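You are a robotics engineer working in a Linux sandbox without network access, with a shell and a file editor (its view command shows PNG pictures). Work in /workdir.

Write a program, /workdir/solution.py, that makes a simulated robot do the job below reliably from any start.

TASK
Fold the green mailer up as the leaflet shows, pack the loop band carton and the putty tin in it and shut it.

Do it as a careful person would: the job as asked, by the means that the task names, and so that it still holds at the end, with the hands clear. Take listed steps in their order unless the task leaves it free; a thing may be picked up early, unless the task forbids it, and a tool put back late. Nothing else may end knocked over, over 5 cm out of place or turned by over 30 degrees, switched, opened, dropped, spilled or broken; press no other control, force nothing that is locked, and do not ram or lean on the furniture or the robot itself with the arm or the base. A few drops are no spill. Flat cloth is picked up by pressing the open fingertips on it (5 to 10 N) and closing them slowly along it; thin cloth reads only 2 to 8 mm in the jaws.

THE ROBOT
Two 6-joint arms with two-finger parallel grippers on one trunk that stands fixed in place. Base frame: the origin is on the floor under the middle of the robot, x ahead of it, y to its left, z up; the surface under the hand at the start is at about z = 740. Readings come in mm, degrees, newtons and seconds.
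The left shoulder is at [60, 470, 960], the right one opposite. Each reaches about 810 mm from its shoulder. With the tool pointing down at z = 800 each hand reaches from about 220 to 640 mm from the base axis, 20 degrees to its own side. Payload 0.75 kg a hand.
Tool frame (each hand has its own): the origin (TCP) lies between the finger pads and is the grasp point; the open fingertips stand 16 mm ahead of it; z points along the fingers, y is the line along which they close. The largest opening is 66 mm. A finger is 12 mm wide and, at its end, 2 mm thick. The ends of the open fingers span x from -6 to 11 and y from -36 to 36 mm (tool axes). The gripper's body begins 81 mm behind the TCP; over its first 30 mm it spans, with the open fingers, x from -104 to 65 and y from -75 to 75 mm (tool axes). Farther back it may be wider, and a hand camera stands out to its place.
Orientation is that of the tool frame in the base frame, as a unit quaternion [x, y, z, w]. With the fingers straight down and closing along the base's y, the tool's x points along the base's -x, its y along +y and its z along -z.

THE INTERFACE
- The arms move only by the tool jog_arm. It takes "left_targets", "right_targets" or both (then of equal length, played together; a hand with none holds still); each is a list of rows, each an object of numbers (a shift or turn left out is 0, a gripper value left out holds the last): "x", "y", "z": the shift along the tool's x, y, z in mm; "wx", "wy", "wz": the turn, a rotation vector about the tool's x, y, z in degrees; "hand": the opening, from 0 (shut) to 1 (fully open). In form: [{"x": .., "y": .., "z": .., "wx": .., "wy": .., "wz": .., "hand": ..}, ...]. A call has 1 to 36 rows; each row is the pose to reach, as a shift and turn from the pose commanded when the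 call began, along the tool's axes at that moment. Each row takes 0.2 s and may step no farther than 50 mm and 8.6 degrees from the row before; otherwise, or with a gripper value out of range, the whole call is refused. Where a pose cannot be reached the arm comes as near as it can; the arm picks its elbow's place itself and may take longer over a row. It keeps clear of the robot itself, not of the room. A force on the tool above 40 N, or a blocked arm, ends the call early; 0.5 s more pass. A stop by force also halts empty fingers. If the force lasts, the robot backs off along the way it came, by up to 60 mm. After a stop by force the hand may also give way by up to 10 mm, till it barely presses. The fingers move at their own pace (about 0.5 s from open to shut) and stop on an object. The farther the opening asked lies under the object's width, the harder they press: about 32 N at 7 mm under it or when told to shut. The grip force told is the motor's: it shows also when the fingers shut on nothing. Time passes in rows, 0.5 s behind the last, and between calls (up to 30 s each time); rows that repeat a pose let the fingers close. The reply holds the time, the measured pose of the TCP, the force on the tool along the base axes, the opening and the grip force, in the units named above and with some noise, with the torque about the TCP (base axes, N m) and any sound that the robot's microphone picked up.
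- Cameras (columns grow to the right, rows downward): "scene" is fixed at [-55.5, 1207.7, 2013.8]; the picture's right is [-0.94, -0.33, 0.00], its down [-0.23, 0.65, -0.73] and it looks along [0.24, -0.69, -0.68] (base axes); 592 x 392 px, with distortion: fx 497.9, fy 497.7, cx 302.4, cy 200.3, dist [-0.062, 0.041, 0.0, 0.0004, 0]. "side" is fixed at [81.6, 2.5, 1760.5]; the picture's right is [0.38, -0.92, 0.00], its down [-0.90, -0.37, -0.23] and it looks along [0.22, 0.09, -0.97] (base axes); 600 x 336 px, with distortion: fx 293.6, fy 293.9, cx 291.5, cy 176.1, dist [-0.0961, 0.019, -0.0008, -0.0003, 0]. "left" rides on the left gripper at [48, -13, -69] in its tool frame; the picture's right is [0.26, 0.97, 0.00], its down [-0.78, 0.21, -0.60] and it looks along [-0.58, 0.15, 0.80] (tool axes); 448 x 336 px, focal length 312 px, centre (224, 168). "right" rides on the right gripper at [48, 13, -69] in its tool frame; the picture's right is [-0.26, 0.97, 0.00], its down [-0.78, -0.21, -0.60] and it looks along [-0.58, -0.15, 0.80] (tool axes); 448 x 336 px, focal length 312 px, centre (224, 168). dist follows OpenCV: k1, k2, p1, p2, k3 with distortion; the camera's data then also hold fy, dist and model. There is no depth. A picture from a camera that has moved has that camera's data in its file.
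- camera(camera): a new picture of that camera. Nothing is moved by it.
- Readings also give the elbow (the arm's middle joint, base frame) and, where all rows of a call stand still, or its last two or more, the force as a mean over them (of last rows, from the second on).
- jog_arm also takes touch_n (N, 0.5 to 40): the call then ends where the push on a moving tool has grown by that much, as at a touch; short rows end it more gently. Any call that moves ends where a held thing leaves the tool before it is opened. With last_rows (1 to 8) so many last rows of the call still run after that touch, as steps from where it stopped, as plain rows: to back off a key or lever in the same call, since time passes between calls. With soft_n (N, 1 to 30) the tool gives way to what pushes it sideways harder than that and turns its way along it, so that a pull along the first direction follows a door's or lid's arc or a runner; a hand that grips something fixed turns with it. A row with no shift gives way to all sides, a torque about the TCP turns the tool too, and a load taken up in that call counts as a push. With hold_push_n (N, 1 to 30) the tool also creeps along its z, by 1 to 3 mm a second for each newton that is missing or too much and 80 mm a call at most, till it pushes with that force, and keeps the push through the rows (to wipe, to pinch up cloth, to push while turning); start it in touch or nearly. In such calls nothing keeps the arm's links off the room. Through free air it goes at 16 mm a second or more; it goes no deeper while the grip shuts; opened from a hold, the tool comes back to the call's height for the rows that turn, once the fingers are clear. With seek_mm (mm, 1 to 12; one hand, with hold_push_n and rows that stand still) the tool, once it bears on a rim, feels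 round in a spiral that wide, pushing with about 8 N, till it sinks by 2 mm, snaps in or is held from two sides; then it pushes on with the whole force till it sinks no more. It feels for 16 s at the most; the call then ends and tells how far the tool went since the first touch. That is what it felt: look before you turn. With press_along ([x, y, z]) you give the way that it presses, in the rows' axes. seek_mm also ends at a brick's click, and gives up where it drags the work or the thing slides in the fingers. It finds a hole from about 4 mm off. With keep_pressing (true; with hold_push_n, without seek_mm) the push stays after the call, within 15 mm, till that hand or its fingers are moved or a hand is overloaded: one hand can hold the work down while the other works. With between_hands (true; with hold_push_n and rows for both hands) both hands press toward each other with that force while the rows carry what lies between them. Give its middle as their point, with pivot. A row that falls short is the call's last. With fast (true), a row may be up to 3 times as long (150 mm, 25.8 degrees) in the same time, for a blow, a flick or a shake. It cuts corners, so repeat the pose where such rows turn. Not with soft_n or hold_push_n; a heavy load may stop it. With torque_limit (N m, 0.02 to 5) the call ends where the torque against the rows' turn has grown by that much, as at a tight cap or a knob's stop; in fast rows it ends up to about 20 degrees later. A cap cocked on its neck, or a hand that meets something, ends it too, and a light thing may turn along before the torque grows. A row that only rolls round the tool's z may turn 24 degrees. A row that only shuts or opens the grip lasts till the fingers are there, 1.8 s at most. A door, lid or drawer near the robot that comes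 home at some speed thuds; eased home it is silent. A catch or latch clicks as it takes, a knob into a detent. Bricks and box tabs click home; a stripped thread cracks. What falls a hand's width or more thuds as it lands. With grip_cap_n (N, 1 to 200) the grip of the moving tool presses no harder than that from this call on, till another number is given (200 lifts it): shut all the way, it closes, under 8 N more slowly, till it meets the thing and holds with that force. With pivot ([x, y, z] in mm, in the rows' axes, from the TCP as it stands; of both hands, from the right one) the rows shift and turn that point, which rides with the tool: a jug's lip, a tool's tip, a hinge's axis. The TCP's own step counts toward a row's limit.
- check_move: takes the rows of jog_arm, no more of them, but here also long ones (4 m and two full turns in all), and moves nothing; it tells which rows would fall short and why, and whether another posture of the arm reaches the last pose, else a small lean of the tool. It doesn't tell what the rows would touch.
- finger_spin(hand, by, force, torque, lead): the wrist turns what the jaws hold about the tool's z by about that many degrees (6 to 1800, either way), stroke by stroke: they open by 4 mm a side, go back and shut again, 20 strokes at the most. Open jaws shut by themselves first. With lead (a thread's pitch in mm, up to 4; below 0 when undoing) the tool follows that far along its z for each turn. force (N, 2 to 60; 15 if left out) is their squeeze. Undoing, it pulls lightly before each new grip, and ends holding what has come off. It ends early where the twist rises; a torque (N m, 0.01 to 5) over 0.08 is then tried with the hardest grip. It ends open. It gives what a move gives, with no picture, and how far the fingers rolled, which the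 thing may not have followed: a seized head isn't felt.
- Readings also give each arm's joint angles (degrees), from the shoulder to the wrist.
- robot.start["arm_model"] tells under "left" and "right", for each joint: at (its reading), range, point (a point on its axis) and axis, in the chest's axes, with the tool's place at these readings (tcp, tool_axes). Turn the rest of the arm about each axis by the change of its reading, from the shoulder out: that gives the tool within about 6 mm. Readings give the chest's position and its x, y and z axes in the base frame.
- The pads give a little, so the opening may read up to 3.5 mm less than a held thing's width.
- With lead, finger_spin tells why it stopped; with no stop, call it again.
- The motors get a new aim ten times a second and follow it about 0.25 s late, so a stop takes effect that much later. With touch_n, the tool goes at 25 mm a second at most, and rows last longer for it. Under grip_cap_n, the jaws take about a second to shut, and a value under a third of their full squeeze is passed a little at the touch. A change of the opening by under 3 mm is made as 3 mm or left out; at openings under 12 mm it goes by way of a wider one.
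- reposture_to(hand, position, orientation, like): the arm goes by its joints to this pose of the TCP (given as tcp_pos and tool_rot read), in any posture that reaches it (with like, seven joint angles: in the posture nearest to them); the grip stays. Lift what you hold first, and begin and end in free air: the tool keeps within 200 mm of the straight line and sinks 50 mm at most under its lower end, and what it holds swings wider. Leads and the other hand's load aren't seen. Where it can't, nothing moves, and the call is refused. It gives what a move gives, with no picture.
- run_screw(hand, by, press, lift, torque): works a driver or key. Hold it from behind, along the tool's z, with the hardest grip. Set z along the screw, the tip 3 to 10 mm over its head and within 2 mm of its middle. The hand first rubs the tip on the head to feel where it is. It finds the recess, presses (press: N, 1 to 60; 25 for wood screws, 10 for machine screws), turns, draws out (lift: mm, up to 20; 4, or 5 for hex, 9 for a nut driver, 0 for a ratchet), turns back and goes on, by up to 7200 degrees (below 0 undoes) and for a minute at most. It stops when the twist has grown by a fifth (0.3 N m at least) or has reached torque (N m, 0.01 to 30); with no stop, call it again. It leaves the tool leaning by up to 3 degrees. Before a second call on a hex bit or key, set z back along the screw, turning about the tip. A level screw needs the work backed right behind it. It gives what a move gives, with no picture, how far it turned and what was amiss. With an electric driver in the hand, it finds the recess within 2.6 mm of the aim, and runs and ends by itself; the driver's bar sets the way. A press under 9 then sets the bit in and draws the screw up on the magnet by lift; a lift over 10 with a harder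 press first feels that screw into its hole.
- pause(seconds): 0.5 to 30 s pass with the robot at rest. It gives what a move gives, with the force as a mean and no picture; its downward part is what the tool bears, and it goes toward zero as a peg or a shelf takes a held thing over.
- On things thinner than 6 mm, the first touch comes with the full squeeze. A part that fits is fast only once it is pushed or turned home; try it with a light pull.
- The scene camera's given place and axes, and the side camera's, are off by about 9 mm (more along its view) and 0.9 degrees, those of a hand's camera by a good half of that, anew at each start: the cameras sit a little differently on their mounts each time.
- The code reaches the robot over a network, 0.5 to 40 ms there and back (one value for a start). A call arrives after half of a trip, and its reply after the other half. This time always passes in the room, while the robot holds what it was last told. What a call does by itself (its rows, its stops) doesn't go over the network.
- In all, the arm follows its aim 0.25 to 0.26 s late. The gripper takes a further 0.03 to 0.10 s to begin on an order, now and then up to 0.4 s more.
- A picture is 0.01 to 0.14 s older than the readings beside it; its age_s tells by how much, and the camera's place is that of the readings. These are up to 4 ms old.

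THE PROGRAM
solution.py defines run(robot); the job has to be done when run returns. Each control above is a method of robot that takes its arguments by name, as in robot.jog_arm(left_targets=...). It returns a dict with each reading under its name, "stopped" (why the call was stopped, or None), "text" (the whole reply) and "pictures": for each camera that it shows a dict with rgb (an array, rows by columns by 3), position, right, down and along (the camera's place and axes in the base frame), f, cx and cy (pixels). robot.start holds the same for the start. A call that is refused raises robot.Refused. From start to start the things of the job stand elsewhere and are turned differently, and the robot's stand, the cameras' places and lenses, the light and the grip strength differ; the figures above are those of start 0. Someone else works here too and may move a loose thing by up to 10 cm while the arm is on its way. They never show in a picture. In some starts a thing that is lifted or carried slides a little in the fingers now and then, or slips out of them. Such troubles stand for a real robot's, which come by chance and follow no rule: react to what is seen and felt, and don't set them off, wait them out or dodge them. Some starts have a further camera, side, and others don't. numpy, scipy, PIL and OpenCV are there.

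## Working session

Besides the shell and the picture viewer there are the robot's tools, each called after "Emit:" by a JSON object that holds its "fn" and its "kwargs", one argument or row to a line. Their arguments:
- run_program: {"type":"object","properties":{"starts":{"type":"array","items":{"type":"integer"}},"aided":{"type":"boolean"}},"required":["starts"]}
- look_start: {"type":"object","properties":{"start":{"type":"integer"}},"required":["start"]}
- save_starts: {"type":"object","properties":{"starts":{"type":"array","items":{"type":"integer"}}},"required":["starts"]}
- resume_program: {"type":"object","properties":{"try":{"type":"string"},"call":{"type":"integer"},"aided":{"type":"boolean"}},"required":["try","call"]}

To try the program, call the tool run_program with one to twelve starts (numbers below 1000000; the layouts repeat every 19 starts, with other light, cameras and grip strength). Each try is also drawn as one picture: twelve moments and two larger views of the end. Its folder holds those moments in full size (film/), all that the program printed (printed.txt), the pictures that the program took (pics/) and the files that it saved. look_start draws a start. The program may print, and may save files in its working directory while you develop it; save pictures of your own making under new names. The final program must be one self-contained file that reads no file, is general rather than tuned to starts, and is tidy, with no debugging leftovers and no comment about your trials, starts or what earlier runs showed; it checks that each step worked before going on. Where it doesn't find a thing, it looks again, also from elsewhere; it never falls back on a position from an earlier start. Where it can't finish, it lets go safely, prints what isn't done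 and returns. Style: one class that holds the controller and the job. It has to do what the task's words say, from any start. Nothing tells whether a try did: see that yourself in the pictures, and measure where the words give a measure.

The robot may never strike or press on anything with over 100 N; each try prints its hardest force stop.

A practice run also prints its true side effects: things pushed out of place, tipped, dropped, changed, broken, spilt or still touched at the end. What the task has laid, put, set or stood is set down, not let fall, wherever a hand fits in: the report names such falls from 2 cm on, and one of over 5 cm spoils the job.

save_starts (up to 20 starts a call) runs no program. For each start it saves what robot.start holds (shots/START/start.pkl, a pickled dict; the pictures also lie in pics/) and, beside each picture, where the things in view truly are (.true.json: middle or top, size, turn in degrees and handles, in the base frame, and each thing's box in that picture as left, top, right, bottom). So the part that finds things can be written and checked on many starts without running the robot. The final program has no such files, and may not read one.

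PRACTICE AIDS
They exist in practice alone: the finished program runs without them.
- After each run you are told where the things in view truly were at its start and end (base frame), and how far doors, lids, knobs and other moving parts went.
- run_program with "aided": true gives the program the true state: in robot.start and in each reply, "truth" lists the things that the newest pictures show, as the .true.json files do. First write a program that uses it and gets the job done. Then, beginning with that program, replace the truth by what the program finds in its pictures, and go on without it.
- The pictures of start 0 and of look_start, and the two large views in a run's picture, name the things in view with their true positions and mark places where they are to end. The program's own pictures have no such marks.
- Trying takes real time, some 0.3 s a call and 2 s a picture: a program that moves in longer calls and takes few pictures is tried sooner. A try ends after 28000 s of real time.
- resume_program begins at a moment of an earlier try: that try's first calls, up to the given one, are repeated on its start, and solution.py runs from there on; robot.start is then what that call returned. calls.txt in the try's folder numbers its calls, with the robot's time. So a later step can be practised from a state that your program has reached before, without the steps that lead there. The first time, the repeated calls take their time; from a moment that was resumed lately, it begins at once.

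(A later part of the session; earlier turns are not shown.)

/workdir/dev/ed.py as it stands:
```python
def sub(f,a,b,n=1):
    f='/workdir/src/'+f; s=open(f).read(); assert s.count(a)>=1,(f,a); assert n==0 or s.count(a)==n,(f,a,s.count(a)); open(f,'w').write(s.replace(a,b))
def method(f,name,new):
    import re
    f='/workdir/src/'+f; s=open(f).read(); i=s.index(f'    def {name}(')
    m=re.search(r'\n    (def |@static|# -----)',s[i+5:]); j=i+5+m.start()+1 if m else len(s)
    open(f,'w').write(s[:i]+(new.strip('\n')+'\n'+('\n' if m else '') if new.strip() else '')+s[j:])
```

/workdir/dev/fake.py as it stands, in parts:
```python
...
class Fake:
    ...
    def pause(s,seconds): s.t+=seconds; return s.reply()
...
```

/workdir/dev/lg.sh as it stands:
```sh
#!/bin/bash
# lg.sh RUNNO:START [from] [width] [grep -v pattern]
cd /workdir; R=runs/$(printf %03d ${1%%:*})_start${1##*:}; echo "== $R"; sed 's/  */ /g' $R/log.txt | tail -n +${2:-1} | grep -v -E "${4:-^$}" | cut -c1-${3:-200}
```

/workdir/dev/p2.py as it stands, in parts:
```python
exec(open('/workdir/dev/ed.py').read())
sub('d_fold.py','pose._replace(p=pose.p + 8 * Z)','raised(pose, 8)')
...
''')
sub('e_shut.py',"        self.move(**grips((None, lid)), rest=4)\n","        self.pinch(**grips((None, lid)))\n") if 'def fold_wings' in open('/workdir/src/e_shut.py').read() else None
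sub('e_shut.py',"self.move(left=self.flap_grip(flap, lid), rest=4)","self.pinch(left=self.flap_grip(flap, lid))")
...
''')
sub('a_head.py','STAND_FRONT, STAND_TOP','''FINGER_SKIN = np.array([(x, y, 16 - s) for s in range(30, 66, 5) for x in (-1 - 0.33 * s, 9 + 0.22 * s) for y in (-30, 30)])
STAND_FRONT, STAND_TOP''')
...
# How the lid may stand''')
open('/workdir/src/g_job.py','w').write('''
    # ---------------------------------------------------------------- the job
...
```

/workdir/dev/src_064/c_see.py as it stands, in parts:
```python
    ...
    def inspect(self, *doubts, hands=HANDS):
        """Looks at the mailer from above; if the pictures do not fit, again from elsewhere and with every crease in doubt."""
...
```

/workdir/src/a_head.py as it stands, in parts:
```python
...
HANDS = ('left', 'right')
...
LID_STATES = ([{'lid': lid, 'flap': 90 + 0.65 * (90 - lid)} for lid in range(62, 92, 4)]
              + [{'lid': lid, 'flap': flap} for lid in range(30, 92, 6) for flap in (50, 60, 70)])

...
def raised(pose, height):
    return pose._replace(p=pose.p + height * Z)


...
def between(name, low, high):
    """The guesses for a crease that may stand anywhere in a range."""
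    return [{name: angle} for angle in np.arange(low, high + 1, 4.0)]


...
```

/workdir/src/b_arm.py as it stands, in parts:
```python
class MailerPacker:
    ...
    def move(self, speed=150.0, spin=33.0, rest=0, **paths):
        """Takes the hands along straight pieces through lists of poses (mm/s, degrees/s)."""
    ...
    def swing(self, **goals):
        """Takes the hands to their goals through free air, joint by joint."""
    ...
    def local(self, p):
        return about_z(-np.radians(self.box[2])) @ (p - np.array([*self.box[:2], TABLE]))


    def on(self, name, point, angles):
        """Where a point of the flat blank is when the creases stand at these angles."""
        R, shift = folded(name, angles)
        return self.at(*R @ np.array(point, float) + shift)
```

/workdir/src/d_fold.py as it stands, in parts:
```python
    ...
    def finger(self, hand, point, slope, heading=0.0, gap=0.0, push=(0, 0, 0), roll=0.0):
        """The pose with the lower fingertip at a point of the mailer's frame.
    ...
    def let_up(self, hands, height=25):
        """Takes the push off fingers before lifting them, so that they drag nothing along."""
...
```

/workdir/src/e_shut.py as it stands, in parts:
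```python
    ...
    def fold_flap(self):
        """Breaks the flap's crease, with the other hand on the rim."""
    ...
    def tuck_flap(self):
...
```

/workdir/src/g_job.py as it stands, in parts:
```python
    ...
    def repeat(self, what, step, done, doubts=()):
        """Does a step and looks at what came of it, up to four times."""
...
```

```bash
cd /workdir; cat > dev/p3.py <<'E'
exec(open('/workdir/dev/ed.py').read())
sub('a_head.py',"for lid in range(30, 92, 6) for flap in (50, 60, 70)])","for lid in range(30, 85, 6) for flap in (45, 55, 65)])")
s=open('/workdir/src/e_shut.py').read()
open('/workdir/src/e_shut.py','w').write(s.rstrip('\n')+'''

    def press_lid(self):
        """Presses the lid down when its flap is inside the front wall already."""
        def presser(lid, force=0.0):
            tip = self.local(self.on('lid', (220, 0, 0), {**self.angles, 'lid': lid}))
            return self.finger('left', tip, 70, push=-force * Z)

        now = self.angles['lid']
        self.swing(left=raised(presser(now), 50))
        self.move(left=presser(now - 4), speed=80)
        self.move(left=[presser(lid, 6) for lid in np.linspace(now, 91, 4)], speed=25, rest=2)
        self.reading = self.robot.pause(seconds=25)
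        self.let_up(['left'], 40)
''')
method('g_job.py','shut','''
    def flap_inside(self):
        return self.angles['lid'] > 60 and self.local(self.on('flap', (301, 0, 0), self.angles))[0] > -74

    def shut(self):
        def step():
            if self.flap_inside():
                return self.press_lid()
            self.fold_flap()
            self.inspect(between('lid', 10, 70), between('flap', 0, 100), hands=['left'])
            self.tuck_flap()
            self.let_up(['right'], 50)

        self.repeat('the wings are not turned in', self.fold_wings,
                    lambda: self.angles['lid'] > 15 and min(self.angles[hand + ' wing'] for hand in HANDS) > 70,
                    [between('lid', 0, 70), *(between(hand + ' wing', -10, 100) for hand in HANDS)])
        self.repeat('the lid is not shut', step, lambda: self.angles['lid'] > 83 and self.flap_inside(), [LID_STATES])
''')
E
python3 dev/p3.py; sh dev/go.sh; for s in 7 0 5 9; do (python3 dev/fake.py $s 200 | cut -c1-130 | grep -E "calls|TROUBLE|AGAIN|SNAP end|Error|Failed|clutter" > /tmp/f$s.txt) & done; wait; tail /tmp/f7.txt /tmp/f0.txt /tmp/f5.txt /tmp/f9.txt; nproc
```

```text
==> /tmp/f7.txt <==
calls 353 pics 66 sim s 739 cpu 152
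353 SNAP end

==> /tmp/f0.txt <==
calls 350 pics 64 sim s 737 cpu 154
350 SNAP end
353 SNAP end

==> /tmp/f5.txt <==
calls 352 pics 65 sim s 738 cpu 155
352 end l -61,392,240 e -2.5,0.7,1.0 F -0,-0,0 g66 | r -61,-408,240 e -2352 end l -65,397,240 e -2.5,0.7,1.0 F 0352 SNAP end
352 SNAP end

==> /tmp/f9.txt <==
calls 352 pics 65 sim s 740 cpu 155
352 end l -61,392,240 e -2.5,0.7,1.0 F -0,-0,0 g66 | r -61,-408,240 e -2352 end l -65,397,240 e -2.5,0.7,1.0 F 0352 SNAP end
352 SNAP end
2
```

Emit:
{"fn": "run_program", "kwargs": {
  "starts": [0,1,3,5,7,9,11,12],
  "aided": true
}}

```text
start 0: the program ran to its end; ended at 884 s after 411 calls; force stops 0; side effects: none; picture: runs/065_start0/film.png
truly, at the start (base frame, mm): green mailer middle [348.0, 68.0, 741.0], turned -107.0 degrees; loop band carton middle [416.0, 370.0, 749.0], turned 153.0 degrees; green mailer inside top [352.0, 67.0, 743.0], turned -107.0 degrees; putty tin middle [296.0, -256.0, 749.0], turned 154.0 degrees; green mailer left outer wall middle [386.0, 193.0, 741.0], turned to 0.0 degrees (shut 90.0, open 0.0); green mailer left wall top middle [396.0, 226.0, 741.0], turned to 0.0 degrees (shut 90.0, open 0.0); green mailer left front ear middle [296.0, 212.0, 741.0], turned to -0.0 degrees (shut 90.0, open 0.0); green mailer left inner wall middle [406.0, 259.0, 741.0], turned to 0.0 degrees (shut 90.0, open 0.0); green mailer left back ear middle [471.0, 159.0, 741.0], turned to 0.0 degrees (shut 90.0, open 0.0); green mailer right outer wall middle [311.0, -56.0, 741.0], turned to 0.0 degrees (shut 90.0, open 0.0); green mailer right back ear middle [401.0, -76.0, 741.0], turned to 0.0 degrees (shut 90.0, open 0.0); green mailer right wall top middle [301.0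, -90.0, 741.0], turned to 0.0 degrees (shut 90.0, open 0.0); green mailer front wall middle [259.0, 95.0, 741.0], turned to 0.0 degrees (shut 90.0, open 0.0); green mailer right inner wall middle [291.0, -123.0, 741.0], turned to 0.0 degrees (shut 90.0, open 0.0); green mailer back wall middle [438.0, 41.0, 741.0], turned to -0.0 degrees (shut 90.0, open 0.0); green mailer right front ear middle [225.0, -23.0, 741.0], turned to -0.0 degrees (shut 90.0, open 0.0)
truly, at the end (base frame, mm): green mailer middle [391.0, -5.0, 741.0], turned -90.0 degrees; loop band carton middle [391.0, 32.0, 752.0], turned 0.0 degrees; green mailer inside top [395.0, -5.0, 743.0], turned -90.0 degrees; putty tin middle [379.0, -42.0, 752.0], turned -176.0 degrees; thumb nut middle [450.0, 475.0, 747.0], turned 180.0 degrees; thumb nut middle [450.0, 535.0, 747.0], turned 180.0 degrees; thumb nut middle [510.0, 475.0, 747.0], turned 180.0 degrees; thumb nut middle [510.0, 535.0, 747.0], turned 180.0 degrees; cover rail middle [480.0, 604.0, 744.0], turned 0.0 degrees; green mailer right wall top middle [391.0, -101.0, 804.0], turned to 92.8 degrees (shut 90.0, open 0.0); green mailer left wall top middle [391.0, 90.0, 805.0], turned to 79.8 degrees (shut 90.0, open 0.0); green mailer right outer wall middle [391.0, -104.0, 773.0], turned to 89.6 degrees (shut 90.0, open 0.0); green mailer right front ear middle [357.0, -101.0, 772.0], turned to 89.5 degrees (shut 90.0, open 0.0); green mailer right inner wall middle [391.0, -97.0, 773.0], turned to 86.6 degrees (shut 90.0, open 0.0); green mailer right lid wing middle [392.0, -93.0, 779.0], turned to 88.9 degrees (shut 90.0, open 0.0); green mailer left outer wall middle [391.0, 93.0, 773.0], turned to 89.6 degrees (shut 90.0, open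 0.0)
truly, parts that move: green mailer left outer wall turns from 90 (shut) to 0 (open) degrees: 0 at the start, -0.4 to 90.4 on the way, 89.6 at the end; green mailer left wall top turns from 90 (shut) to 0 (open) degrees: 0 at the start, 0 to 98.4 on the way, 79.8 at the end; green mailer left front ear turns from 90 (shut) to 0 (open) degrees: -0 at the start, -58.1 to 141 on the way, 89.5 at the end; green mailer left inner wall turns from 90 (shut) to 0 (open) degrees: 0 at the start, 0 to 110.6 on the way, 99.4 at the end; green mailer left back ear turns from 90 (shut) to 0 (open) degrees: 0 at the start, -61 to 147.8 on the way, 89.6 at the end; green mailer right outer wall turns from 90 (shut) to 0 (open) degrees: 0 at the start, -0.1 to 90.4 on the way, 89.6 at the end; green mailer right back ear turns from 90 (shut) to 0 (open) degrees: 0 at the start, -61 to 144.9 on the way, 89.6 at the end; green mailer right wall top turns from 90 (shut) to 0 (open) degrees: 0 at the start, 0 to 98.3 on the way, 92.8 at the end

start 1: the program ran to its end; ended at 939 s after 422 calls; force stops 1, the hardest at 40 N; side effects: none; picture: runs/065_start1/film.png
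truly, at the start (base frame, mm): green mailer middle [303.0, 65.0, 741.0], turned -102.0 degrees; loop band carton middle [302.0, 439.0, 749.0], turned 100.0 degrees; green mailer inside top [307.0, 64.0, 743.0], turned -102.0 degrees; putty tin middle [421.0, -266.0, 749.0], turned 132.0 degrees; green mailer left wall top middle [337.0, 226.0, 741.0], turned to 0.0 degrees (shut 90.0, open 0.0); green mailer left inner wall middle [344.0, 260.0, 741.0], turned to 0.0 degrees (shut 90.0, open 0.0); green mailer left outer wall middle [330.0, 192.0, 741.0], turned to 0.0 degrees (shut 90.0, open 0.0); green mailer left back ear middle [418.0, 166.0, 741.0], turned to 0.0 degrees (shut 90.0, open 0.0); green mailer left front ear middle [238.0, 203.0, 741.0], turned to -0.0 degrees (shut 90.0, open 0.0); green mailer left lid wing middle [507.0, 135.0, 741.0], turned to 0.0 degrees (shut 90.0, open 0.0); green mailer right outer wall middle [277.0, -63.0, 741.0], turned to 0.0 degrees (shut 90.0, open 0.0); thumb nut middle [400.0, 425.0, 747.0], turned -180.0 degrees; green mailer right wall top middle [270.0, -97.0, 741.0], turned to 0.0 degrees (shut 90.0, open 0.0); green mailer back wall middle [394.0, 46.0, 741.0], turned to -0.0 degrees (shut 90.0, open 0.0); green mailer right back ear middle [368.0, -74.0, 741.0], turned to 0.0 degrees (shut 90.0, open 0.0); thumb nut middle [460.0, 425.0, 747.0], turned -180.0 degrees
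truly, at the end (base frame, mm): green mailer middle [399.0, 0.0, 741.0], turned -91.0 degrees; loop band carton middle [399.0, 39.0, 752.0], turned 0.0 degrees; green mailer inside top [403.0, 0.0, 743.0], turned -91.0 degrees; putty tin middle [387.0, -37.0, 752.0], turned 133.0 degrees; thumb nut middle [400.0, 425.0, 747.0], turned -180.0 degrees; thumb nut middle [400.0, 485.0, 747.0], turned -180.0 degrees; thumb nut middle [460.0, 425.0, 747.0], turned -180.0 degrees; thumb nut middle [460.0, 485.0, 747.0], turned -180.0 degrees; cover rail middle [430.0, 554.0, 744.0], turned 0.0 degrees; cover rail middle [430.0, 610.0, 744.0], turned 0.0 degrees; green mailer right wall top middle [398.0, -95.0, 805.0], turned to 82.7 degrees (shut 90.0, open 0.0); green mailer left wall top middle [400.0, 95.0, 805.0], turned to 80.9 degrees (shut 90.0, open 0.0); green mailer right outer wall middle [398.0, -99.0, 773.0], turned to 89.6 degrees (shut 90.0, open 0.0); green mailer right front ear middle [364.0, -95.0, 772.0], turned to 89.5 degrees (shut 90.0, open 0.0); green mailer left front ear middle [365.0, 95.0, 772.0], turned to 89.5 degrees (shut 90.0, open 0.0); green mailer left outer wall middle [400.0, 98.0, 773.0], turned to 89.6 degrees (shut 90.0, open 0.0)
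truly, parts that move: green mailer left wall top turns from 90 (shut) to 0 (open) degrees: 0 at the start, 0 to 92.9 on the way, 80.9 at the end; green mailer left inner wall turns from 90 (shut) to 0 (open) degrees: 0 at the start, 0 to 111.9 on the way, 98.4 at the end; green mailer left outer wall turns from 90 (shut) to 0 (open) degrees: 0 at the start, -0.1 to 90.4 on the way, 89.6 at the end; green mailer left back ear turns from 90 (shut) to 0 (open) degrees: 0 at the start, -71.3 to 141.9 on the way, 89.6 at the end; green mailer left front ear turns from 90 (shut) to 0 (open) degrees: -0 at the start, -51.3 to 142.4 on the way, 89.5 at the end; green mailer left lid wing turns from 90 (shut) to 0 (open) degrees: 0 at the start, -28.7 to 93.9 on the way, 89 at the end; green mailer right outer wall turns from 90 (shut) to 0 (open) degrees: 0 at the start, -0.1 to 90.4 on the way, 89.6 at the end; green mailer right wall top turns from 90 (shut) to 0 (open) degrees: 0 at the start, 0 to 91.5 on the way, 82.7 at the end

start 3: the program ran to its end; ended at 740 s after 371 calls; force stops 3, the hardest at 40 N; side effects: none; picture: runs/065_start3/film.png
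truly, at the start (base frame, mm): green mailer middle [319.0, 31.0, 741.0], turned -70.0 degrees; loop band carton middle [475.0, 318.0, 749.0], turned -75.0 degrees; green mailer inside top [323.0, 32.0, 743.0], turned -70.0 degrees; putty tin middle [238.0, -265.0, 749.0], turned -142.0 degrees; green mailer right front ear middle [274.0, -115.0, 741.0], turned to -0.0 degrees (shut 90.0, open 0.0); green mailer front wall middle [232.0, -1.0, 741.0], turned to 0.0 degrees (shut 90.0, open 0.0); green mailer right outer wall middle [363.0, -91.0, 741.0], turned to 0.0 degrees (shut 90.0, open 0.0); green mailer right wall top middle [375.0, -124.0, 741.0], turned to 0.0 degrees (shut 90.0, open 0.0); green mailer right inner wall middle [387.0, -156.0, 741.0], turned to 0.0 degrees (shut 90.0, open 0.0); green mailer right back ear middle [447.0, -53.0, 741.0], turned to 0.0 degrees (shut 90.0, open 0.0); green mailer back wall middle [406.0, 63.0, 741.0], turned to -0.0 degrees (shut 90.0, open 0.0); green mailer left outer wall middle [274.0, 153.0, 741.0], turned to 0.0 degrees (shut 90.0, open 0.0); green mailer left back ear middle [363.0, 177.0, 741.0], turned to 0.0 degrees (shut 90.0, open 0.0); green mailer left wall top middle [262.0, 186.0, 741.0], turned to 0.0 degrees (shut 90.0, open 0.0); green mailer left front ear middle [191.0, 115.0, 741.0], turned to -0.0 degrees (shut 90.0, open 0.0); green mailer left inner wall middle [251.0, 218.0, 741.0], turned to 0.0 degrees (shut 90.0, open 0.0)
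truly, at the end (base frame, mm): green mailer middle [398.0, 18.0, 741.0], turned -92.0 degrees; loop band carton middle [282.0, 363.0, 749.0], turned 0.0 degrees; green mailer inside top [402.0, 18.0, 743.0], turned -92.0 degrees; putty tin middle [585.0, -262.0, 749.0], turned 157.0 degrees; green mailer tuck flap middle [406.0, 18.0, 930.0], turned to -55.0 degrees (shut 90.0, open 0.0); green mailer right lid wing middle [421.0, -93.0, 853.0], turned to 9.7 degrees (shut 90.0, open 0.0); green mailer left lid wing middle [444.0, 121.0, 864.0], turned to -42.0 degrees (shut 90.0, open 0.0); green mailer left front ear middle [366.0, 117.0, 773.0], turned to 84.0 degrees (shut 90.0, open 0.0); green mailer right wall top middle [395.0, -77.0, 805.0], turned to 84.8 degrees (shut 90.0, open 0.0); green mailer right front ear middle [360.0, -76.0, 773.0], turned to 89.5 degrees (shut 90.0, open 0.0); green mailer front wall middle [335.0, 20.0, 773.0], turned to 87.8 degrees (shut 90.0, open 0.0); green mailer right outer wall middle [395.0, -81.0, 773.0], turned to 89.6 degrees (shut 90.0, open 0.0); green mailer lid middle [429.0, 17.0, 854.0], turned to 35.8 degrees (shut 90.0, open 0.0); green mailer right inner wall middle [395.0, -73.0, 774.0], turned to 94.5 degrees (shut 90.0, open 0.0); green mailer left outer wall middle [402.0, 148.0, 742.0], turned to 0.1 degrees (shut 90.0, open 0.0); green mailer left back ear middle [436.0, 114.0, 773.0], turned to 86.0 degrees (shut 90.0, open 0.0)
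truly, parts that move: green mailer right front ear turns from 90 (shut) to 0 (open) degrees: -0 at the start, -61.7 to 140.6 on the way, 89.5 at the end; green mailer front wall turns from 90 (shut) to 0 (open) degrees: 0 at the start, 0 to 155.8 on the way, 87.8 at the end; green mailer right outer wall turns from 90 (shut) to 0 (open) degrees: 0 at the start, -0.1 to 90.4 on the way, 89.6 at the end; green mailer right wall top turns from 90 (shut) to 0 (open) degrees: 0 at the start, 0 to 95.7 on the way, 84.8 at the end; green mailer right inner wall turns from 90 (shut) to 0 (open) degrees: 0 at the start, 0 to 110.1 on the way, 94.5 at the end; green mailer right back ear turns from 90 (shut) to 0 (open) degrees: 0 at the start, -66 to 150 on the way, 89.8 at the end; green mailer back wall turns from 90 (shut) to 0 (open) degrees: -0 at the start, -0.1 to 158.4 on the way, 84.6 at the end; green mailer left outer wall turns from 90 (shut) to 0 (open) degrees: 0 at the start, 0 to 3.9 on the way, 0.1 at the end

start 5: the program ran to its end; ended at 156 s after 104 calls; force stops 0; side effects: none; picture: runs/065_start5/film.png
truly, at the start (base frame, mm): green mailer middle [325.0, 42.0, 741.0], turned -124.0 degrees; loop band carton middle [378.0, 310.0, 749.0], turned 173.0 degrees; green mailer inside top [328.0, 40.0, 743.0], turned -124.0 degrees; putty tin middle [369.0, -231.0, 749.0], turned 46.0 degrees; green mailer left front ear middle [316.0, 194.0, 741.0], turned to -0.0 degrees (shut 90.0, open 0.0); green mailer left wall top middle [416.0, 179.0, 741.0], turned to 0.0 degrees (shut 90.0, open 0.0); green mailer left outer wall middle [396.0, 150.0, 741.0], turned to 0.0 degrees (shut 90.0, open 0.0); green mailer left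 inner wall middle [435.0, 208.0, 741.0], turned to 0.0 degrees (shut 90.0, open 0.0); green mailer left back ear middle [469.0, 93.0, 741.0], turned to 0.0 degrees (shut 90.0, open 0.0); green mailer front wall middle [247.0, 93.0, 741.0], turned to 0.0 degrees (shut 90.0, open 0.0); green mailer right outer wall middle [253.0, -67.0, 741.0], turned to 0.0 degrees (shut 90.0, open 0.0); green mailer right wall top middle [233.0, -96.0, 741.0], turned to 0.0 degrees (shut 90.0, open 0.0); green mailer right back ear middle [333.0, -111.0, 741.0], turned to 0.0 degrees (shut 90.0, open 0.0); green mailer right inner wall middle [214.0, -124.0, 741.0], turned to 0.0 degrees (shut 90.0, open 0.0); green mailer right front ear middle [180.0, -10.0, 741.0], turned to -0.0 degrees (shut 90.0, open 0.0); green mailer back wall middle [402.0, -10.0, 741.0], turned to -0.0 degrees (shut 90.0, open 0.0)
truly, at the end (base frame, mm): green mailer middle [326.0, 43.0, 741.0], turned -103.0 degrees; loop band carton middle [293.0, 423.0, 749.0], turned -180.0 degrees; green mailer inside top [330.0, 42.0, 743.0], turned -103.0 degrees; putty tin middle [595.0, -255.0, 749.0], turned 47.0 degrees; green mailer right back ear middle [388.0, -97.0, 742.0], turned to 0.1 degrees (shut 90.0, open 0.0); green mailer right lid wing middle [482.0, -106.0, 742.0], turned to 0.3 degrees (shut 90.0, open 0.0); green mailer right outer wall middle [297.0, -84.0, 742.0], turned to 0.0 degrees (shut 90.0, open 0.0); green mailer right wall top middle [290.0, -118.0, 742.0], turned to -0.0 degrees (shut 90.0, open 0.0); green mailer right inner wall middle [282.0, -151.0, 742.0], turned to -0.0 degrees (shut 90.0, open 0.0); green mailer back wall middle [417.0, 22.0, 741.0], turned to 0.0 degrees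 (shut 90.0, open 0.0); green mailer left wall top middle [363.0, 204.0, 742.0], turned to -0.0 degrees (shut 90.0, open 0.0); green mailer lid middle [506.0, 2.0, 742.0], turned to 0.0 degrees (shut 90.0, open 0.0); green mailer left inner wall middle [371.0, 237.0, 742.0], turned to -0.0 degrees (shut 90.0, open 0.0); green mailer left outer wall middle [355.0, 170.0, 742.0], turned to 0.0 degrees (shut 90.0, open 0.0); green mailer left front ear middle [264.0, 183.0, 742.0], turned to 0.0 degrees (shut 90.0, open 0.0); green mailer right front ear middle [210.0, -56.0, 742.0], turned to 0.0 degrees (shut 90.0, open 0.0)
truly, parts that move: green mailer left front ear turns from 90 (shut) to 0 (open) degrees: -0 at the start, -0 to -0 on the way, 0 at the end; green mailer left wall top turns from 90 (shut) to 0 (open) degrees: 0 at the start, 0 to 0 on the way, -0 at the end; green mailer left outer wall turns from 90 (shut) to 0 (open) degrees: 0 at the start, 0 to 0.1 on the way, 0 at the end; green mailer left inner wall turns from 90 (shut) to 0 (open) degrees: 0 at the start, 0 to 0 on the way, -0 at the end; green mailer left back ear turns from 90 (shut) to 0 (open) degrees: 0 at the start, 0 to 0.1 on the way, 0.1 at the end; green mailer front wall turns from 90 (shut) to 0 (open) degrees: 0 at the start, 0 to 0.1 on the way, 0.1 at the end; green mailer right outer wall turns from 90 (shut) to 0 (open) degrees: 0 at the start, 0 to 0 on the way, 0 at the end; green mailer right wall top turns from 90 (shut) to 0 (open) degrees: 0 at the start, 0 to 0 on the way, -0 at the end

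start 7: the program ran to its end; ended at 652 s after 318 calls; force stops 0; side effects: none; picture: runs/065_start7/film.png
truly, at the start (base frame, mm): green mailer middle [256.0, 30.0, 741.0], turned -66.0 degrees; loop band carton middle [318.0, 348.0, 749.0], turned 154.0 degrees; green mailer inside top [260.0, 31.0, 743.0], turned -66.0 degrees; putty tin middle [349.0, -255.0, 749.0], turned 149.0 degrees; green mailer right wall top middle [324.0, -121.0, 741.0], turned to 0.0 degrees (shut 90.0, open 0.0); green mailer right outer wall middle [310.0, -89.0, 741.0], turned to 0.0 degrees (shut 90.0, open 0.0); green mailer right inner wall middle [338.0, -152.0, 741.0], turned to 0.0 degrees (shut 90.0, open 0.0); green mailer right back ear middle [390.0, -44.0, 741.0], turned to 0.0 degrees (shut 90.0, open 0.0); green mailer right front ear middle [223.0, -120.0, 741.0], turned to -0.0 degrees (shut 90.0, open 0.0); green mailer back wall middle [341.0, 68.0, 741.0], turned to -0.0 degrees (shut 90.0, open 0.0); green mailer right lid wing middle [470.0, 5.0, 741.0], turned to 0.0 degrees (shut 90.0, open 0.0); green mailer front wall middle [172.0, -8.0, 741.0], turned to 0.0 degrees (shut 90.0, open 0.0); green mailer left outer wall middle [203.0, 148.0, 741.0], turned to 0.0 degrees (shut 90.0, open 0.0); green mailer left back ear middle [289.0, 179.0, 741.0], turned to 0.0 degrees (shut 90.0, open 0.0); green mailer lid middle [424.0, 106.0, 741.0], turned to -0.0 degrees (shut 90.0, open 0.0); green mailer left wall top middle [188.0, 180.0, 741.0], turned to 0.0 degrees (shut 90.0, open 0.0)
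truly, at the end (base frame, mm): green mailer middle [392.0, -6.0, 741.0], turned -95.0 degrees; loop band carton middle [287.0, 420.0, 749.0], turned 180.0 degrees; green mailer inside top [396.0, -6.0, 743.0], turned -95.0 degrees; putty tin middle [579.0, -264.0, 749.0], turned 149.0 degrees; green mailer right wall top middle [384.0, -101.0, 805.0], turned to 84.0 degrees (shut 90.0, open 0.0); green mailer right front ear middle [349.0, -98.0, 773.0], turned to 89.5 degrees (shut 90.0, open 0.0); green mailer left front ear middle [365.0, 94.0, 773.0], turned to 84.6 degrees (shut 90.0, open 0.0); green mailer right lid wing middle [448.0, -121.0, 865.0], turned to 0.6 degrees (shut 90.0, open 0.0); green mailer left lid wing middle [469.0, 99.0, 865.0], turned to -5.6 degrees (shut 90.0, open 0.0); green mailer right outer wall middle [384.0, -104.0, 773.0], turned to 89.6 degrees (shut 90.0, open 0.0); green mailer right inner wall middle [385.0, -97.0, 774.0], turned to 95.3 degrees (shut 90.0, open 0.0); green mailer front wall middle [330.0, -1.0, 773.0], turned to 87.8 degrees (shut 90.0, open 0.0); green mailer tuck flap middle [459.0, -11.0, 952.0], turned to 0.1 degrees (shut 90.0, open 0.0); green mailer right back ear middle [419.0, -104.0, 772.0], turned to 89.5 degrees (shut 90.0, open 0.0); green mailer left wall top middle [406.0, 158.0, 742.0], turned to -0.0 degrees (shut 90.0, open 0.0); green mailer left outer wall middle [403.0, 124.0, 742.0], turned to 0.7 degrees (shut 90.0, open 0.0)
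truly, parts that move: green mailer right wall top turns from 90 (shut) to 0 (open) degrees: 0 at the start, 0 to 85.5 on the way, 84 at the end; green mailer right outer wall turns from 90 (shut) to 0 (open) degrees: 0 at the start, -0.1 to 90.4 on the way, 89.6 at the end; green mailer right inner wall turns from 90 (shut) to 0 (open) degrees: 0 at the start, 0 to 111.5 on the way, 95.3 at the end; green mailer right back ear turns from 90 (shut) to 0 (open) degrees: 0 at the start, -69.1 to 149.1 on the way, 89.5 at the end; green mailer right front ear turns from 90 (shut) to 0 (open) degrees: -0 at the start, -53.6 to 142.2 on the way, 89.5 at the end; green mailer back wall turns from 90 (shut) to 0 (open) degrees: -0 at the start, -0 to 159.4 on the way, 88.3 at the end; green mailer right lid wing turns from 90 (shut) to 0 (open) degrees: 0 at the start, -0.9 to 1.4 on the way, 0.6 at the end; green mailer front wall turns from 90 (shut) to 0 (open) degrees: 0 at the start, 0 to 153.4 on the way, 87.8 at the end

start 9: the program ran to its end; ended at 924 s after 435 calls; force stops 0; side effects: none; picture: runs/065_start9/film.png
truly, at the start (base frame, mm): green mailer middle [272.0, -114.0, 741.0], turned -96.0 degrees; loop band carton middle [332.0, 306.0, 749.0], turned -82.0 degrees; green mailer inside top [276.0, -114.0, 743.0], turned -96.0 degrees; putty tin middle [398.0, -368.0, 749.0], turned -52.0 degrees; green mailer right lid wing middle [445.0, -243.0, 741.0], turned to 0.0 degrees (shut 90.0, open 0.0); green mailer right back ear middle [351.0, -245.0, 741.0], turned to 0.0 degrees (shut 90.0, open 0.0); green mailer lid middle [456.0, -133.0, 741.0], turned to -0.0 degrees (shut 90.0, open 0.0); green mailer back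 wall middle [365.0, -123.0, 741.0], turned to -0.0 degrees (shut 90.0, open 0.0); green mailer left outer wall middle [286.0, 16.0, 741.0], turned to 0.0 degrees (shut 90.0, open 0.0); green mailer left wall top middle [289.0, 50.0, 741.0], turned to 0.0 degrees (shut 90.0, open 0.0); green mailer tuck flap middle [543.0, -142.0, 741.0], turned to -0.0 degrees (shut 90.0, open 0.0); green mailer left inner wall middle [293.0, 84.0, 741.0], turned to 0.0 degrees (shut 90.0, open 0.0); green mailer right outer wall middle [259.0, -243.0, 741.0], turned to 0.0 degrees (shut 90.0, open 0.0); green mailer right wall top middle [255.0, -278.0, 741.0], turned to 0.0 degrees (shut 90.0, open 0.0); green mailer right inner wall middle [252.0, -312.0, 741.0], turned to 0.0 degrees (shut 90.0, open 0.0); green mailer left front ear middle [194.0, 17.0, 741.0], turned to -0.0 degrees (shut 90.0, open 0.0)
truly, at the end (base frame, mm): green mailer middle [406.0, -4.0, 741.0], turned -91.0 degrees; loop band carton middle [411.0, 31.0, 752.0], turned 178.0 degrees; green mailer inside top [410.0, -4.0, 743.0], turned -91.0 degrees; putty tin middle [394.0, -38.0, 752.0], turned -23.0 degrees; thumb nut middle [400.0, 385.0, 747.0], turned 180.0 degrees; thumb nut middle [400.0, 325.0, 747.0], turned 180.0 degrees; cover rail middle [431.0, 452.0, 744.0], turned 0.0 degrees; thumb nut middle [460.0, 385.0, 747.0], turned 180.0 degrees; thumb nut middle [460.0, 325.0, 747.0], turned 180.0 degrees; cover rail middle [430.0, 510.0, 744.0], turned 0.0 degrees; green mailer right wall top middle [404.0, -99.0, 805.0], turned to 80.7 degrees (shut 90.0, open 0.0); green mailer left wall top middle [408.0, 91.0, 805.0], turned to 80.1 degrees (shut 90.0, open 0.0); green mailer right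 outer wall middle [404.0, -102.0, 773.0], turned to 89.6 degrees (shut 90.0, open 0.0); green mailer right inner wall middle [405.0, -95.0, 775.0], turned to 98.6 degrees (shut 90.0, open 0.0); green mailer left outer wall middle [409.0, 95.0, 773.0], turned to 89.6 degrees (shut 90.0, open 0.0); foot roller frame middle [430.0, 700.0, 771.0], turned -90.0 degrees
truly, parts that move: green mailer right lid wing turns from 90 (shut) to 0 (open) degrees: 0 at the start, -1.1 to 92.9 on the way, 89 at the end; green mailer right back ear turns from 90 (shut) to 0 (open) degrees: 0 at the start, -68.5 to 148.8 on the way, 89.6 at the end; green mailer lid turns from 90 (shut) to 0 (open) degrees: -0 at the start, -5 to 91.2 on the way, 91.2 at the end; green mailer back wall turns from 90 (shut) to 0 (open) degrees: -0 at the start, -0.1 to 159.2 on the way, 91 at the end; green mailer left outer wall turns from 90 (shut) to 0 (open) degrees: 0 at the start, 0 to 90.4 on the way, 89.6 at the end; green mailer left wall top turns from 90 (shut) to 0 (open) degrees: 0 at the start, 0 to 98.4 on the way, 80.1 at the end; green mailer tuck flap turns from 90 (shut) to 0 (open) degrees: -0 at the start, -0 to 118.1 on the way, 88.3 at the end; green mailer left inner wall turns from 90 (shut) to 0 (open) degrees: 0 at the start, 0 to 110.4 on the way, 99.2 at the end

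start 11: the program ran to its end; ended at 972 s after 457 calls; force stops 0; side effects: none; picture: runs/065_start11/film.png
truly, at the start (base frame, mm): green mailer middle [296.0, -4.0, 741.0], turned -88.0 degrees; loop band carton middle [330.0, 305.0, 749.0], turned 8.0 degrees; green mailer inside top [300.0, -4.0, 743.0], turned -88.0 degrees; putty tin middle [463.0, -272.0, 749.0], turned -71.0 degrees; green mailer left outer wall middle [290.0, 126.0, 741.0], turned to 0.0 degrees (shut 90.0, open 0.0); green mailer left wall top middle [289.0, 161.0, 741.0], turned to 0.0 degrees (shut 90.0, open 0.0); green mailer left inner wall middle [287.0, 195.0, 741.0], turned to 0.0 degrees (shut 90.0, open 0.0); green mailer left back ear middle [382.0, 122.0, 741.0], turned to 0.0 degrees (shut 90.0, open 0.0); green mailer left front ear middle [199.0, 115.0, 741.0], turned to -0.0 degrees (shut 90.0, open 0.0); green mailer right outer wall middle [301.0, -134.0, 741.0], turned to 0.0 degrees (shut 90.0, open 0.0); green mailer right wall top middle [303.0, -168.0, 741.0], turned to 0.0 degrees (shut 90.0, open 0.0); green mailer right back ear middle [393.0, -122.0, 741.0], turned to 0.0 degrees (shut 90.0, open 0.0); green mailer right inner wall middle [304.0, -203.0, 741.0], turned to 0.0 degrees (shut 90.0, open 0.0); green mailer back wall middle [389.0, 0.0, 741.0], turned to -0.0 degrees (shut 90.0, open 0.0); green mailer left lid wing middle [476.0, 114.0, 741.0], turned to 0.0 degrees (shut 90.0, open 0.0); green mailer right front ear middle [210.0, -130.0, 741.0], turned to -0.0 degrees (shut 90.0, open 0.0)
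truly, at the end (base frame, mm): green mailer middle [358.0, 47.0, 741.0], turned -81.0 degrees; loop band carton middle [361.0, 84.0, 752.0], turned -170.0 degrees; green mailer inside top [362.0, 47.0, 743.0], turned -81.0 degrees; putty tin middle [354.0, 11.0, 752.0], turned -33.0 degrees; thumb nut middle [400.0, 375.0, 747.0], turned 180.0 degrees; thumb nut middle [400.0, 435.0, 747.0], turned 180.0 degrees; thumb nut middle [460.0, 375.0, 747.0], turned 180.0 degrees; thumb nut middle [460.0, 435.0, 747.0], turned 180.0 degrees; cover rail middle [430.0, 504.0, 744.0], turned 0.0 degrees; cover rail middle [430.0, 560.0, 744.0], turned 0.0 degrees; green mailer left wall top middle [344.0, 141.0, 805.0], turned to 86.0 degrees (shut 90.0, open 0.0); green mailer left outer wall middle [343.0, 144.0, 773.0], turned to 89.6 degrees (shut 90.0, open 0.0); green mailer left back ear middle [377.0, 146.0, 771.0], turned to 89.6 degrees (shut 90.0, open 0.0); green mailer left lid wing middle [345.0, 133.0, 779.0], turned to 89.0 degrees (shut 90.0, open 0.0); green mailer left inner wall middle [344.0, 137.0, 774.0], turned to 93.3 degrees (shut 90.0, open 0.0); green mailer left front ear middle [310.0, 136.0, 772.0], turned to 89.5 degrees (shut 90.0, open 0.0)
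truly, parts that move: green mailer left outer wall turns from 90 (shut) to 0 (open) degrees: 0 at the start, 0 to 90.4 on the way, 89.6 at the end; green mailer left wall top turns from 90 (shut) to 0 (open) degrees: 0 at the start, -0.1 to 96.6 on the way, 86 at the end; green mailer left inner wall turns from 90 (shut) to 0 (open) degrees: 0 at the start, -0.1 to 110.5 on the way, 93.3 at the end; green mailer left back ear turns from 90 (shut) to 0 (open) degrees: 0 at the start, -68.8 to 140.5 on the way, 89.6 at the end; green mailer left front ear turns from 90 (shut) to 0 (open) degrees: -0 at the start, -60.2 to 142.9 on the way, 89.5 at the end; green mailer right outer wall turns from 90 (shut) to 0 (open) degrees: 0 at the start, -0.1 to 90.4 on the way, 89.6 at the end; green mailer right wall top turns from 90 (shut) to 0 (open) degrees: 0 at the start, 0 to 95.5 on the way, 89.2 at the end; green mailer right back ear turns from 90 (shut) to 0 (open) degrees: 0 at the start, -68.8 to 148.4 on the way, 89.6 at the end

start 12: the program ran to its end; ended at 237 s after 154 calls; force stops 0; side effects: none; picture: runs/065_start12/film.png
truly, at the start (base frame, mm): green mailer middle [305.0, -42.0, 741.0], turned -105.0 degrees; loop band carton middle [244.0, 296.0, 749.0], turned -20.0 degrees; green mailer inside top [309.0, -43.0, 743.0], turned -105.0 degrees; putty tin middle [368.0, -322.0, 749.0], turned -139.0 degrees; green mailer right back ear middle [362.0, -184.0, 741.0], turned to 0.0 degrees (shut 90.0, open 0.0); green mailer right lid wing middle [455.0, -197.0, 741.0], turned to 0.0 degrees (shut 90.0, open 0.0); green mailer right wall top middle [262.0, -201.0, 741.0], turned to 0.0 degrees (shut 90.0, open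 0.0); green mailer right outer wall middle [271.0, -167.0, 741.0], turned to 0.0 degrees (shut 90.0, open 0.0); green mailer right inner wall middle [253.0, -234.0, 741.0], turned to 0.0 degrees (shut 90.0, open 0.0); green mailer left front ear middle [249.0, 100.0, 741.0], turned to -0.0 degrees (shut 90.0, open 0.0); green mailer left outer wall middle [339.0, 84.0, 741.0], turned to 0.0 degrees (shut 90.0, open 0.0); green mailer back wall middle [395.0, -66.0, 741.0], turned to -0.0 degrees (shut 90.0, open 0.0); green mailer left wall top middle [348.0, 117.0, 741.0], turned to 0.0 degrees (shut 90.0, open 0.0); green mailer front wall middle [216.0, -18.0, 741.0], turned to 0.0 degrees (shut 90.0, open 0.0); green mailer lid middle [483.0, -90.0, 741.0], turned to -0.0 degrees (shut 90.0, open 0.0); green mailer left inner wall middle [357.0, 150.0, 741.0], turned to 0.0 degrees (shut 90.0, open 0.0)
truly, at the end (base frame, mm): green mailer middle [311.0, 17.0, 742.0], turned -88.0 degrees; loop band carton middle [280.0, 423.0, 749.0], turned 0.0 degrees; green mailer inside top [315.0, 17.0, 743.0], turned -88.0 degrees; putty tin middle [590.0, -259.0, 749.0], turned -169.0 degrees; green mailer right front ear middle [224.0, -109.0, 742.0], turned to 0.0 degrees (shut 90.0, open 0.0); green mailer left front ear middle [216.0, 136.0, 742.0], turned to 0.0 degrees (shut 90.0, open 0.0); green mailer left wall top middle [306.0, 181.0, 742.0], turned to -0.1 degrees (shut 90.0, open 0.0); green mailer left inner wall middle [305.0, 216.0, 742.0], turned to -0.0 degrees (shut 90.0, open 0.0); green mailer right wall top middle [317.0, -148.0, 742.0], turned to 0.0 degrees (shut 90.0, open 0.0); green mailer right inner wall middle [318.0, -182.0, 742.0],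 turned to -0.0 degrees (shut 90.0, open 0.0); green mailer left outer wall middle [307.0, 147.0, 742.0], turned to 0.0 degrees (shut 90.0, open 0.0); green mailer right outer wall middle [315.0, -113.0, 742.0], turned to 0.0 degrees (shut 90.0, open 0.0); green mailer front wall middle [219.0, 14.0, 742.0], turned to 0.1 degrees (shut 90.0, open 0.0); green mailer left back ear middle [399.0, 142.0, 742.0], turned to 0.0 degrees (shut 90.0, open 0.0); green mailer right back ear middle [407.0, -103.0, 742.0], turned to 0.1 degrees (shut 90.0, open 0.0); green mailer back wall middle [404.0, 19.0, 742.0], turned to -0.0 degrees (shut 90.0, open 0.0)
truly, parts that move: green mailer right back ear turns from 90 (shut) to 0 (open) degrees: 0 at the start, 0 to 0.1 on the way, 0.1 at the end; green mailer right lid wing turns from 90 (shut) to 0 (open) degrees: 0 at the start, 0 to 0.1 on the way, 0.1 at the end; green mailer right wall top turns from 90 (shut) to 0 (open) degrees: 0 at the start, 0 to 0 on the way, 0 at the end; green mailer right outer wall turns from 90 (shut) to 0 (open) degrees: 0 at the start, 0 to 0 on the way, 0 at the end; green mailer right inner wall turns from 90 (shut) to 0 (open) degrees: 0 at the start, 0 to 0 on the way, -0 at the end; green mailer left front ear turns from 90 (shut) to 0 (open) degrees: -0 at the start, -0 to -0 on the way, 0 at the end; green mailer left outer wall turns from 90 (shut) to 0 (open) degrees: 0 at the start, 0 to 0.1 on the way, 0 at the end; green mailer back wall turns from 90 (shut) to 0 (open) degrees: -0 at the start, -0 to -0 on the way, -0 at the end
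```

```bash
cd /workdir; for s in 0 1 3 5 7 9 11 12; do bash dev/lg.sh 65:$s 0 170 | grep -E "==|TROUBLE|AGAIN|Failed|Error|SNAP (end|shut)|stopped.*force|righted|LOC.* L=(8|9)" | sed 's/ [LR][BFOWIL][EWT]:[-0-9.]*//g' | cut -c1-150; done
```

```text
== runs/065_start0
89 AGAIN the mailer is not within reach
230 righted @396,2,742 y0 t0 BW:91.7 FW:88.1
257 AGAIN the right side is not rolled in
410 LOC 398,-7,-0 d 0.8,0.1,-0.5 sh 0.90 L=89(91) TF=90(88) LWT=90(80) LIW=90(99) RWT=83(93)
410 SNAP shut
411 SNAP end
== runs/065_start1
71 AGAIN the mailer is not within reach
201 righted @401,-4,742 y0 t0 BW:90.9 FW:87.4
230 AGAIN the right side is not rolled in
383 shut l -54,-30,46 e 17.9,-4.0,42.6 F -1,2,-0 g57 stopped in row 10 (left hand): the force on the tool passed its limit at 40 N (the readings are f
383 TROUBLE the lid is not shut a hand met something on its way @401,-4,741 y0 t0 BW:91.2 FW:90.9 L:61.2 RW
393 AGAIN the lid is not shut
421 LOC 400,-1,-1 d 0.6,0.9,-0.0 sh 0.87 L=90(91) TF=91(89) LWT=89(81) LIW=90(98) RWT=89(83) RIW=90(97)
421 SNAP shut
422 SNAP end
== runs/065_start3
172 TROUBLE the front wall does not stand the edge of the card could not be lifted @411,-1,741 y-4 t0 BW:88.4
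182 AGAIN the front wall does not stand
268 righted @395,-7,742 y0 t0 BW:91.5 FW:87.6
296 AGAIN the right side is not rolled in
305 righted @399,-6,742 y-1 t0 BW:89.1 FW:87.8
309 right r -0,-57,35 e 55.1,-33.5,58.2 F -2,-4,-1 g0 stopped in row 5 (right hand): the force on the tool passed its limit at 40 N (the readings are 
309 TROUBLE the right side is not rolled in a hand met something on its way @408,4,742 y-1 t0 FW:88 L:43.9 RO
319 AGAIN the right side is not rolled in
335 right r -4,-105,22 e -2.8,23.7,25.5 F -3,-4,-1 g17 stopped in row 5 (right hand): the force on the tool passed its limit at 40 N (the readings are
335 TROUBLE the right side is not rolled in a hand met something on its way @417,14,747 y-1 t3 FW:85.2 L:70.4 
345 AGAIN the right side is not rolled in
361 right r -4,-105,22 e 0.1,17.8,20.0 F -3,-5,-1 g17 stopped in row 3 (right hand): the force on the tool passed its limit at 40 N (the readings are 
361 TROUBLE the right side is not rolled in a hand met something on its way @414,9,746 y0 t2 FW:86.3 L:67.1 R
371 AGAIN the right side is not rolled in
 raise Failed(what)
<run_path>.Failed: the right side is not rolled in
== runs/065_start5
90 TROUBLE the mailer is not within reach a hand met something on its way @326,43,741 y-13 t0
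97 TROUBLE the back wall does not stand a hand met something on its way @326,43,741 y-13 t0
 raise Failed('a hand met something on its way')
<run_path>.Failed: a hand met something on its way
== runs/065_start7
225 righted @393,-5,742 y-1 t0 BW:91.6 FW:86.7
252 AGAIN the right side is not rolled in
273 AGAIN the right side is not rolled in
297 AGAIN the right side is not rolled in
318 AGAIN the right side is not rolled in
 raise Failed(what)
<run_path>.Failed: the right side is not rolled in
== runs/065_start9
120 AGAIN the mailer is not within reach
253 righted @404,-3,742 y0 t0 BW:91.1 FW:87.8
284 AGAIN the right side is not rolled in
434 LOC 406,-7,-1 d 1.0,-1.7,-0.2 sh 0.83 L=89(91) TF=90(88) LWT=90(80) LIW=90(99) RWT=90(81) RIW=90(99)
434 SNAP shut
435 SNAP end
== runs/065_start11
215 righted @397,-4,742 y1 t0 BW:91.4 FW:87.8
231 TROUBLE the right side is not rolled in a hand met something on its way @416,14,741 y9 t0 BW:91.9 FW:88.6
241 AGAIN the right side is not rolled in
263 AGAIN the right side is not rolled in
287 AGAIN the right side is not rolled in
345 AGAIN the left side is not rolled in
456 LOC 364,48,8 d 1.5,0.1,-0.8 sh 0.85 L=90(91) TF=91(88)
456 SNAP shut
457 SNAP end
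== runs/065_start12
114 TROUBLE the back wall does not stand the left hand cannot reach [527.0, 169.0, 823.0] @311,17,742 y2 t0
124 AGAIN the back wall does not stand
124 TROUBLE the back wall does not stand the left hand cannot reach [528.0, 169.0, 823.0] @311,17,742 y2 t0
134 AGAIN the back wall does not stand
134 TROUBLE the back wall does not stand the left hand cannot reach [528.0, 169.0, 823.0] @311,17,742 y2 t0
144 AGAIN the back wall does not stand
144 TROUBLE the back wall does not stand the left hand cannot reach [528.0, 169.0, 823.0] @311,17,742 y2 t0
154 AGAIN the back wall does not stand
 raise Failed(what)
<run_path>.Failed: the back wall does not stand
```

```bash
cd /workdir; f(){ bash dev/lg.sh 65:$1 0 260 | awk -v a=$2 -v b=$3 '$1+0>=a && $1+0<=b' | sed "$4" | cut -c1-${5:-190}; }; f 0 245 262 's/ L[BFOWIL][EWT]:[-0-9.]*//g'; f 7 243 275 's/ L[BFOWIL][EWT]:[-0-9.]*//g'; f 11 215 264 's/ L[BFOWIL][EWT]:[-0-9.]*//g'; f 5 84 104 ''; grep -v "^t:" runs/065_start5/log.txt | grep -m1 -A1 "^89" | cut -c1-400
```

```text
247 rolled @397,3,741 y0 t0 BW:89.6 FW:87.5 RBE:89.5 RFE:89.5 RIW:62.6 ROW:89.1 RWT:98.3
248 pinched @397,2,742 y0 t0 BW:89.5 FW:87.1 RBE:90 RFE:90 RIW:110.7 ROW:90.4 RWT:69.3
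249 leaned 0 @397,2,741 y-1 t0 BW:89.6 FW:87.1 RBE:90 RFE:90 RIW:104.5 ROW:90.4 RWT:75.8
250 leaned 0 @397,2,741 y-1 t0 BW:89.6 FW:87.2 RBE:90 RFE:90 RIW:103.2 ROW:90.4 RWT:77
257 LOC 403,0,-1 d 0.1,0.9,-0.3 sh 0.85 ROW=90(90) RWT=46(78) RIW=45(102)
257 AGAIN the right side is not rolled in
243 pinched @395,2,741 y0 t0 BW:88.2 FW:85.9 RBE:90 RFE:90 RIW:111.5 ROW:90.4 RWT:68.5
244 leaned 0 @395,1,741 y-1 t0 BW:88.2 FW:85.9 RBE:90 RFE:90 RIW:102.3 ROW:90.4 RWT:78
245 leaned 0 @395,1,741 y-1 t0 BW:88.2 FW:86 RBE:90 RFE:90 RIW:101 ROW:90.4 RWT:79.3
252 LOC 399,2,-2 d 0.2,2.4,-0.4 sh 0.86 ROW=90(90) RWT=43(75) RIW=45(104)
252 AGAIN the right side is not rolled in
259 LOC 400,3,-2 d 0.4,2.7,-0.7 sh 0.73 RWT=43(75) RIW=45(104)
263 rolled @393,-1,742 y-2 t0 BW:88.1 FW:86.9 RBE:89.6 RFE:89.6 RIW:104.5 ROW:89.7 RWT:74.6
264 pinched @393,-2,742 y-3 t0 BW:88.1 FW:87 RBE:90 RFE:90 RIW:106.2 ROW:90.4 RWT:73.9
265 leaned 0 @392,-2,743 y-3 t1 BW:88.1 FW:87 RBE:90 RFE:90 RIW:102.1 ROW:90.4 RWT:78.2
266 leaned 0 @392,-2,742 y-3 t1 BW:88.1 FW:87 RBE:90 RFE:90 RIW:101.2 ROW:90.4 RWT:79.1
273 LOC 400,1,-3 d 0.1,2.0,-0.5 sh 0.85 ROW=90(90) RWT=43(78) RIW=45(101)
273 AGAIN the right side is not rolled in
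215 righted @397,-4,742 y1 t0 BW:91.4 FW:87.8 RFE:83.4
224 chink 5.00 @397,-3,742 y1 t0 BW:92.1 FW:87.5 RBE:88.2 RFE:83.4
227 pry 4.98 0.02,1.52,-0.29 @398,-3,742 y1 t0 BW:92.1 FW:87.5 RBE:88.3 RFE:84.3 RIW:9.8 ROW:46.8 RWT:10.6
228 pried @398,-3,742 y1 t0 BW:92.1 FW:87.6 RFE:83.4 ROW:18.9
231 right r 0,-80,97 e 46.4,-56.2,4.0 F -4,-4,-1 g0 stopped in row 36 (right hand): the arm was blocked; the commanded pose is now the measured one @416,14,741 y9 t0 BW:91.9 FW:88.6 RBE:88.3
231 TROUBLE the right side is not rolled in a hand met something on its way @416,14,741 y9 t0 BW:91.9 FW:88.6 RBE:88.3 RFE:85.7 RIW:14.6 ROW:49.8 RWT:22.5
241 LOC 421,49,6 d 0.9,-0.7,-0.8 sh 0.84 ROW=26(27) RWT=8(8) RIW=9(3)
241 AGAIN the right side is not rolled in
249 LOC 401,0,0 d 0.7,-0.1,0.1 sh 0.79 
253 rolled @400,3,742 y3 t0 BW:85.4 FW:87.8 RBE:89.5 RFE:89.5 RIW:66 RLW:4.4 ROW:89.1 RWT:95.5
254 pinched @400,2,741 y2 t0 BW:85.5 FW:87.3 RBE:90 RFE:90 RIW:110.3 RLW:4.4 ROW:90.4 RWT:69.8
255 leaned 0 @400,1,742 y2 t0 BW:85.5 FW:87.3 RBE:90 RFE:90 RIW:103.7 RLW:4.4 ROW:90.4 RWT:76.6
256 leaned 0 @399,1,741 y1 t0 BW:85.5 FW:87.4 RBE:90 RFE:90 RIW:102.3 RLW:4.4 ROW:90.4 RWT:78
263 LOC 404,1,1 d 1.0,-0.3,-0.5 sh 0.80 ROW=90(90) RWT=45(78) RIW=45(102)
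263 AGAIN the right side is not rolled in
90 back l 57,78,64 e -1.7,-2.0,-43.9 F 1,-1,-0 g0 | r 48,-74,64 e -0.9,-0.5,-54.3 F -2,-1,-1 g0 right hand out of reach, approached as far as the arm can: row 4 (row 4: joint 6 at its end (1
90 TROUBLE the mailer is not within reach a hand met something on its way @326,43,741 y-13 t0
97 back r 47,-122,86 e 0.1,15.7,-25.7 F -6,-3,-2 g0 right hand out of reach, approached as far as the arm can: row 3 (row 3: joint 6 at its end (1 is at the shoul @326,43,741 y-13 t0
97 TROUBLE the back wall does not stand a hand met something on its way @326,43,741 y-13 t0
104 back r 47,-156,135 e 0.5,20.7,-32.9 F -5,-2,-2 g0 right hand out of reach, approached as far as the arm can: row 2 (row 2: joint 6 at its end (1 is at the shoul @326,43,741 y-13 t0
104 line 1605, in repeat
```

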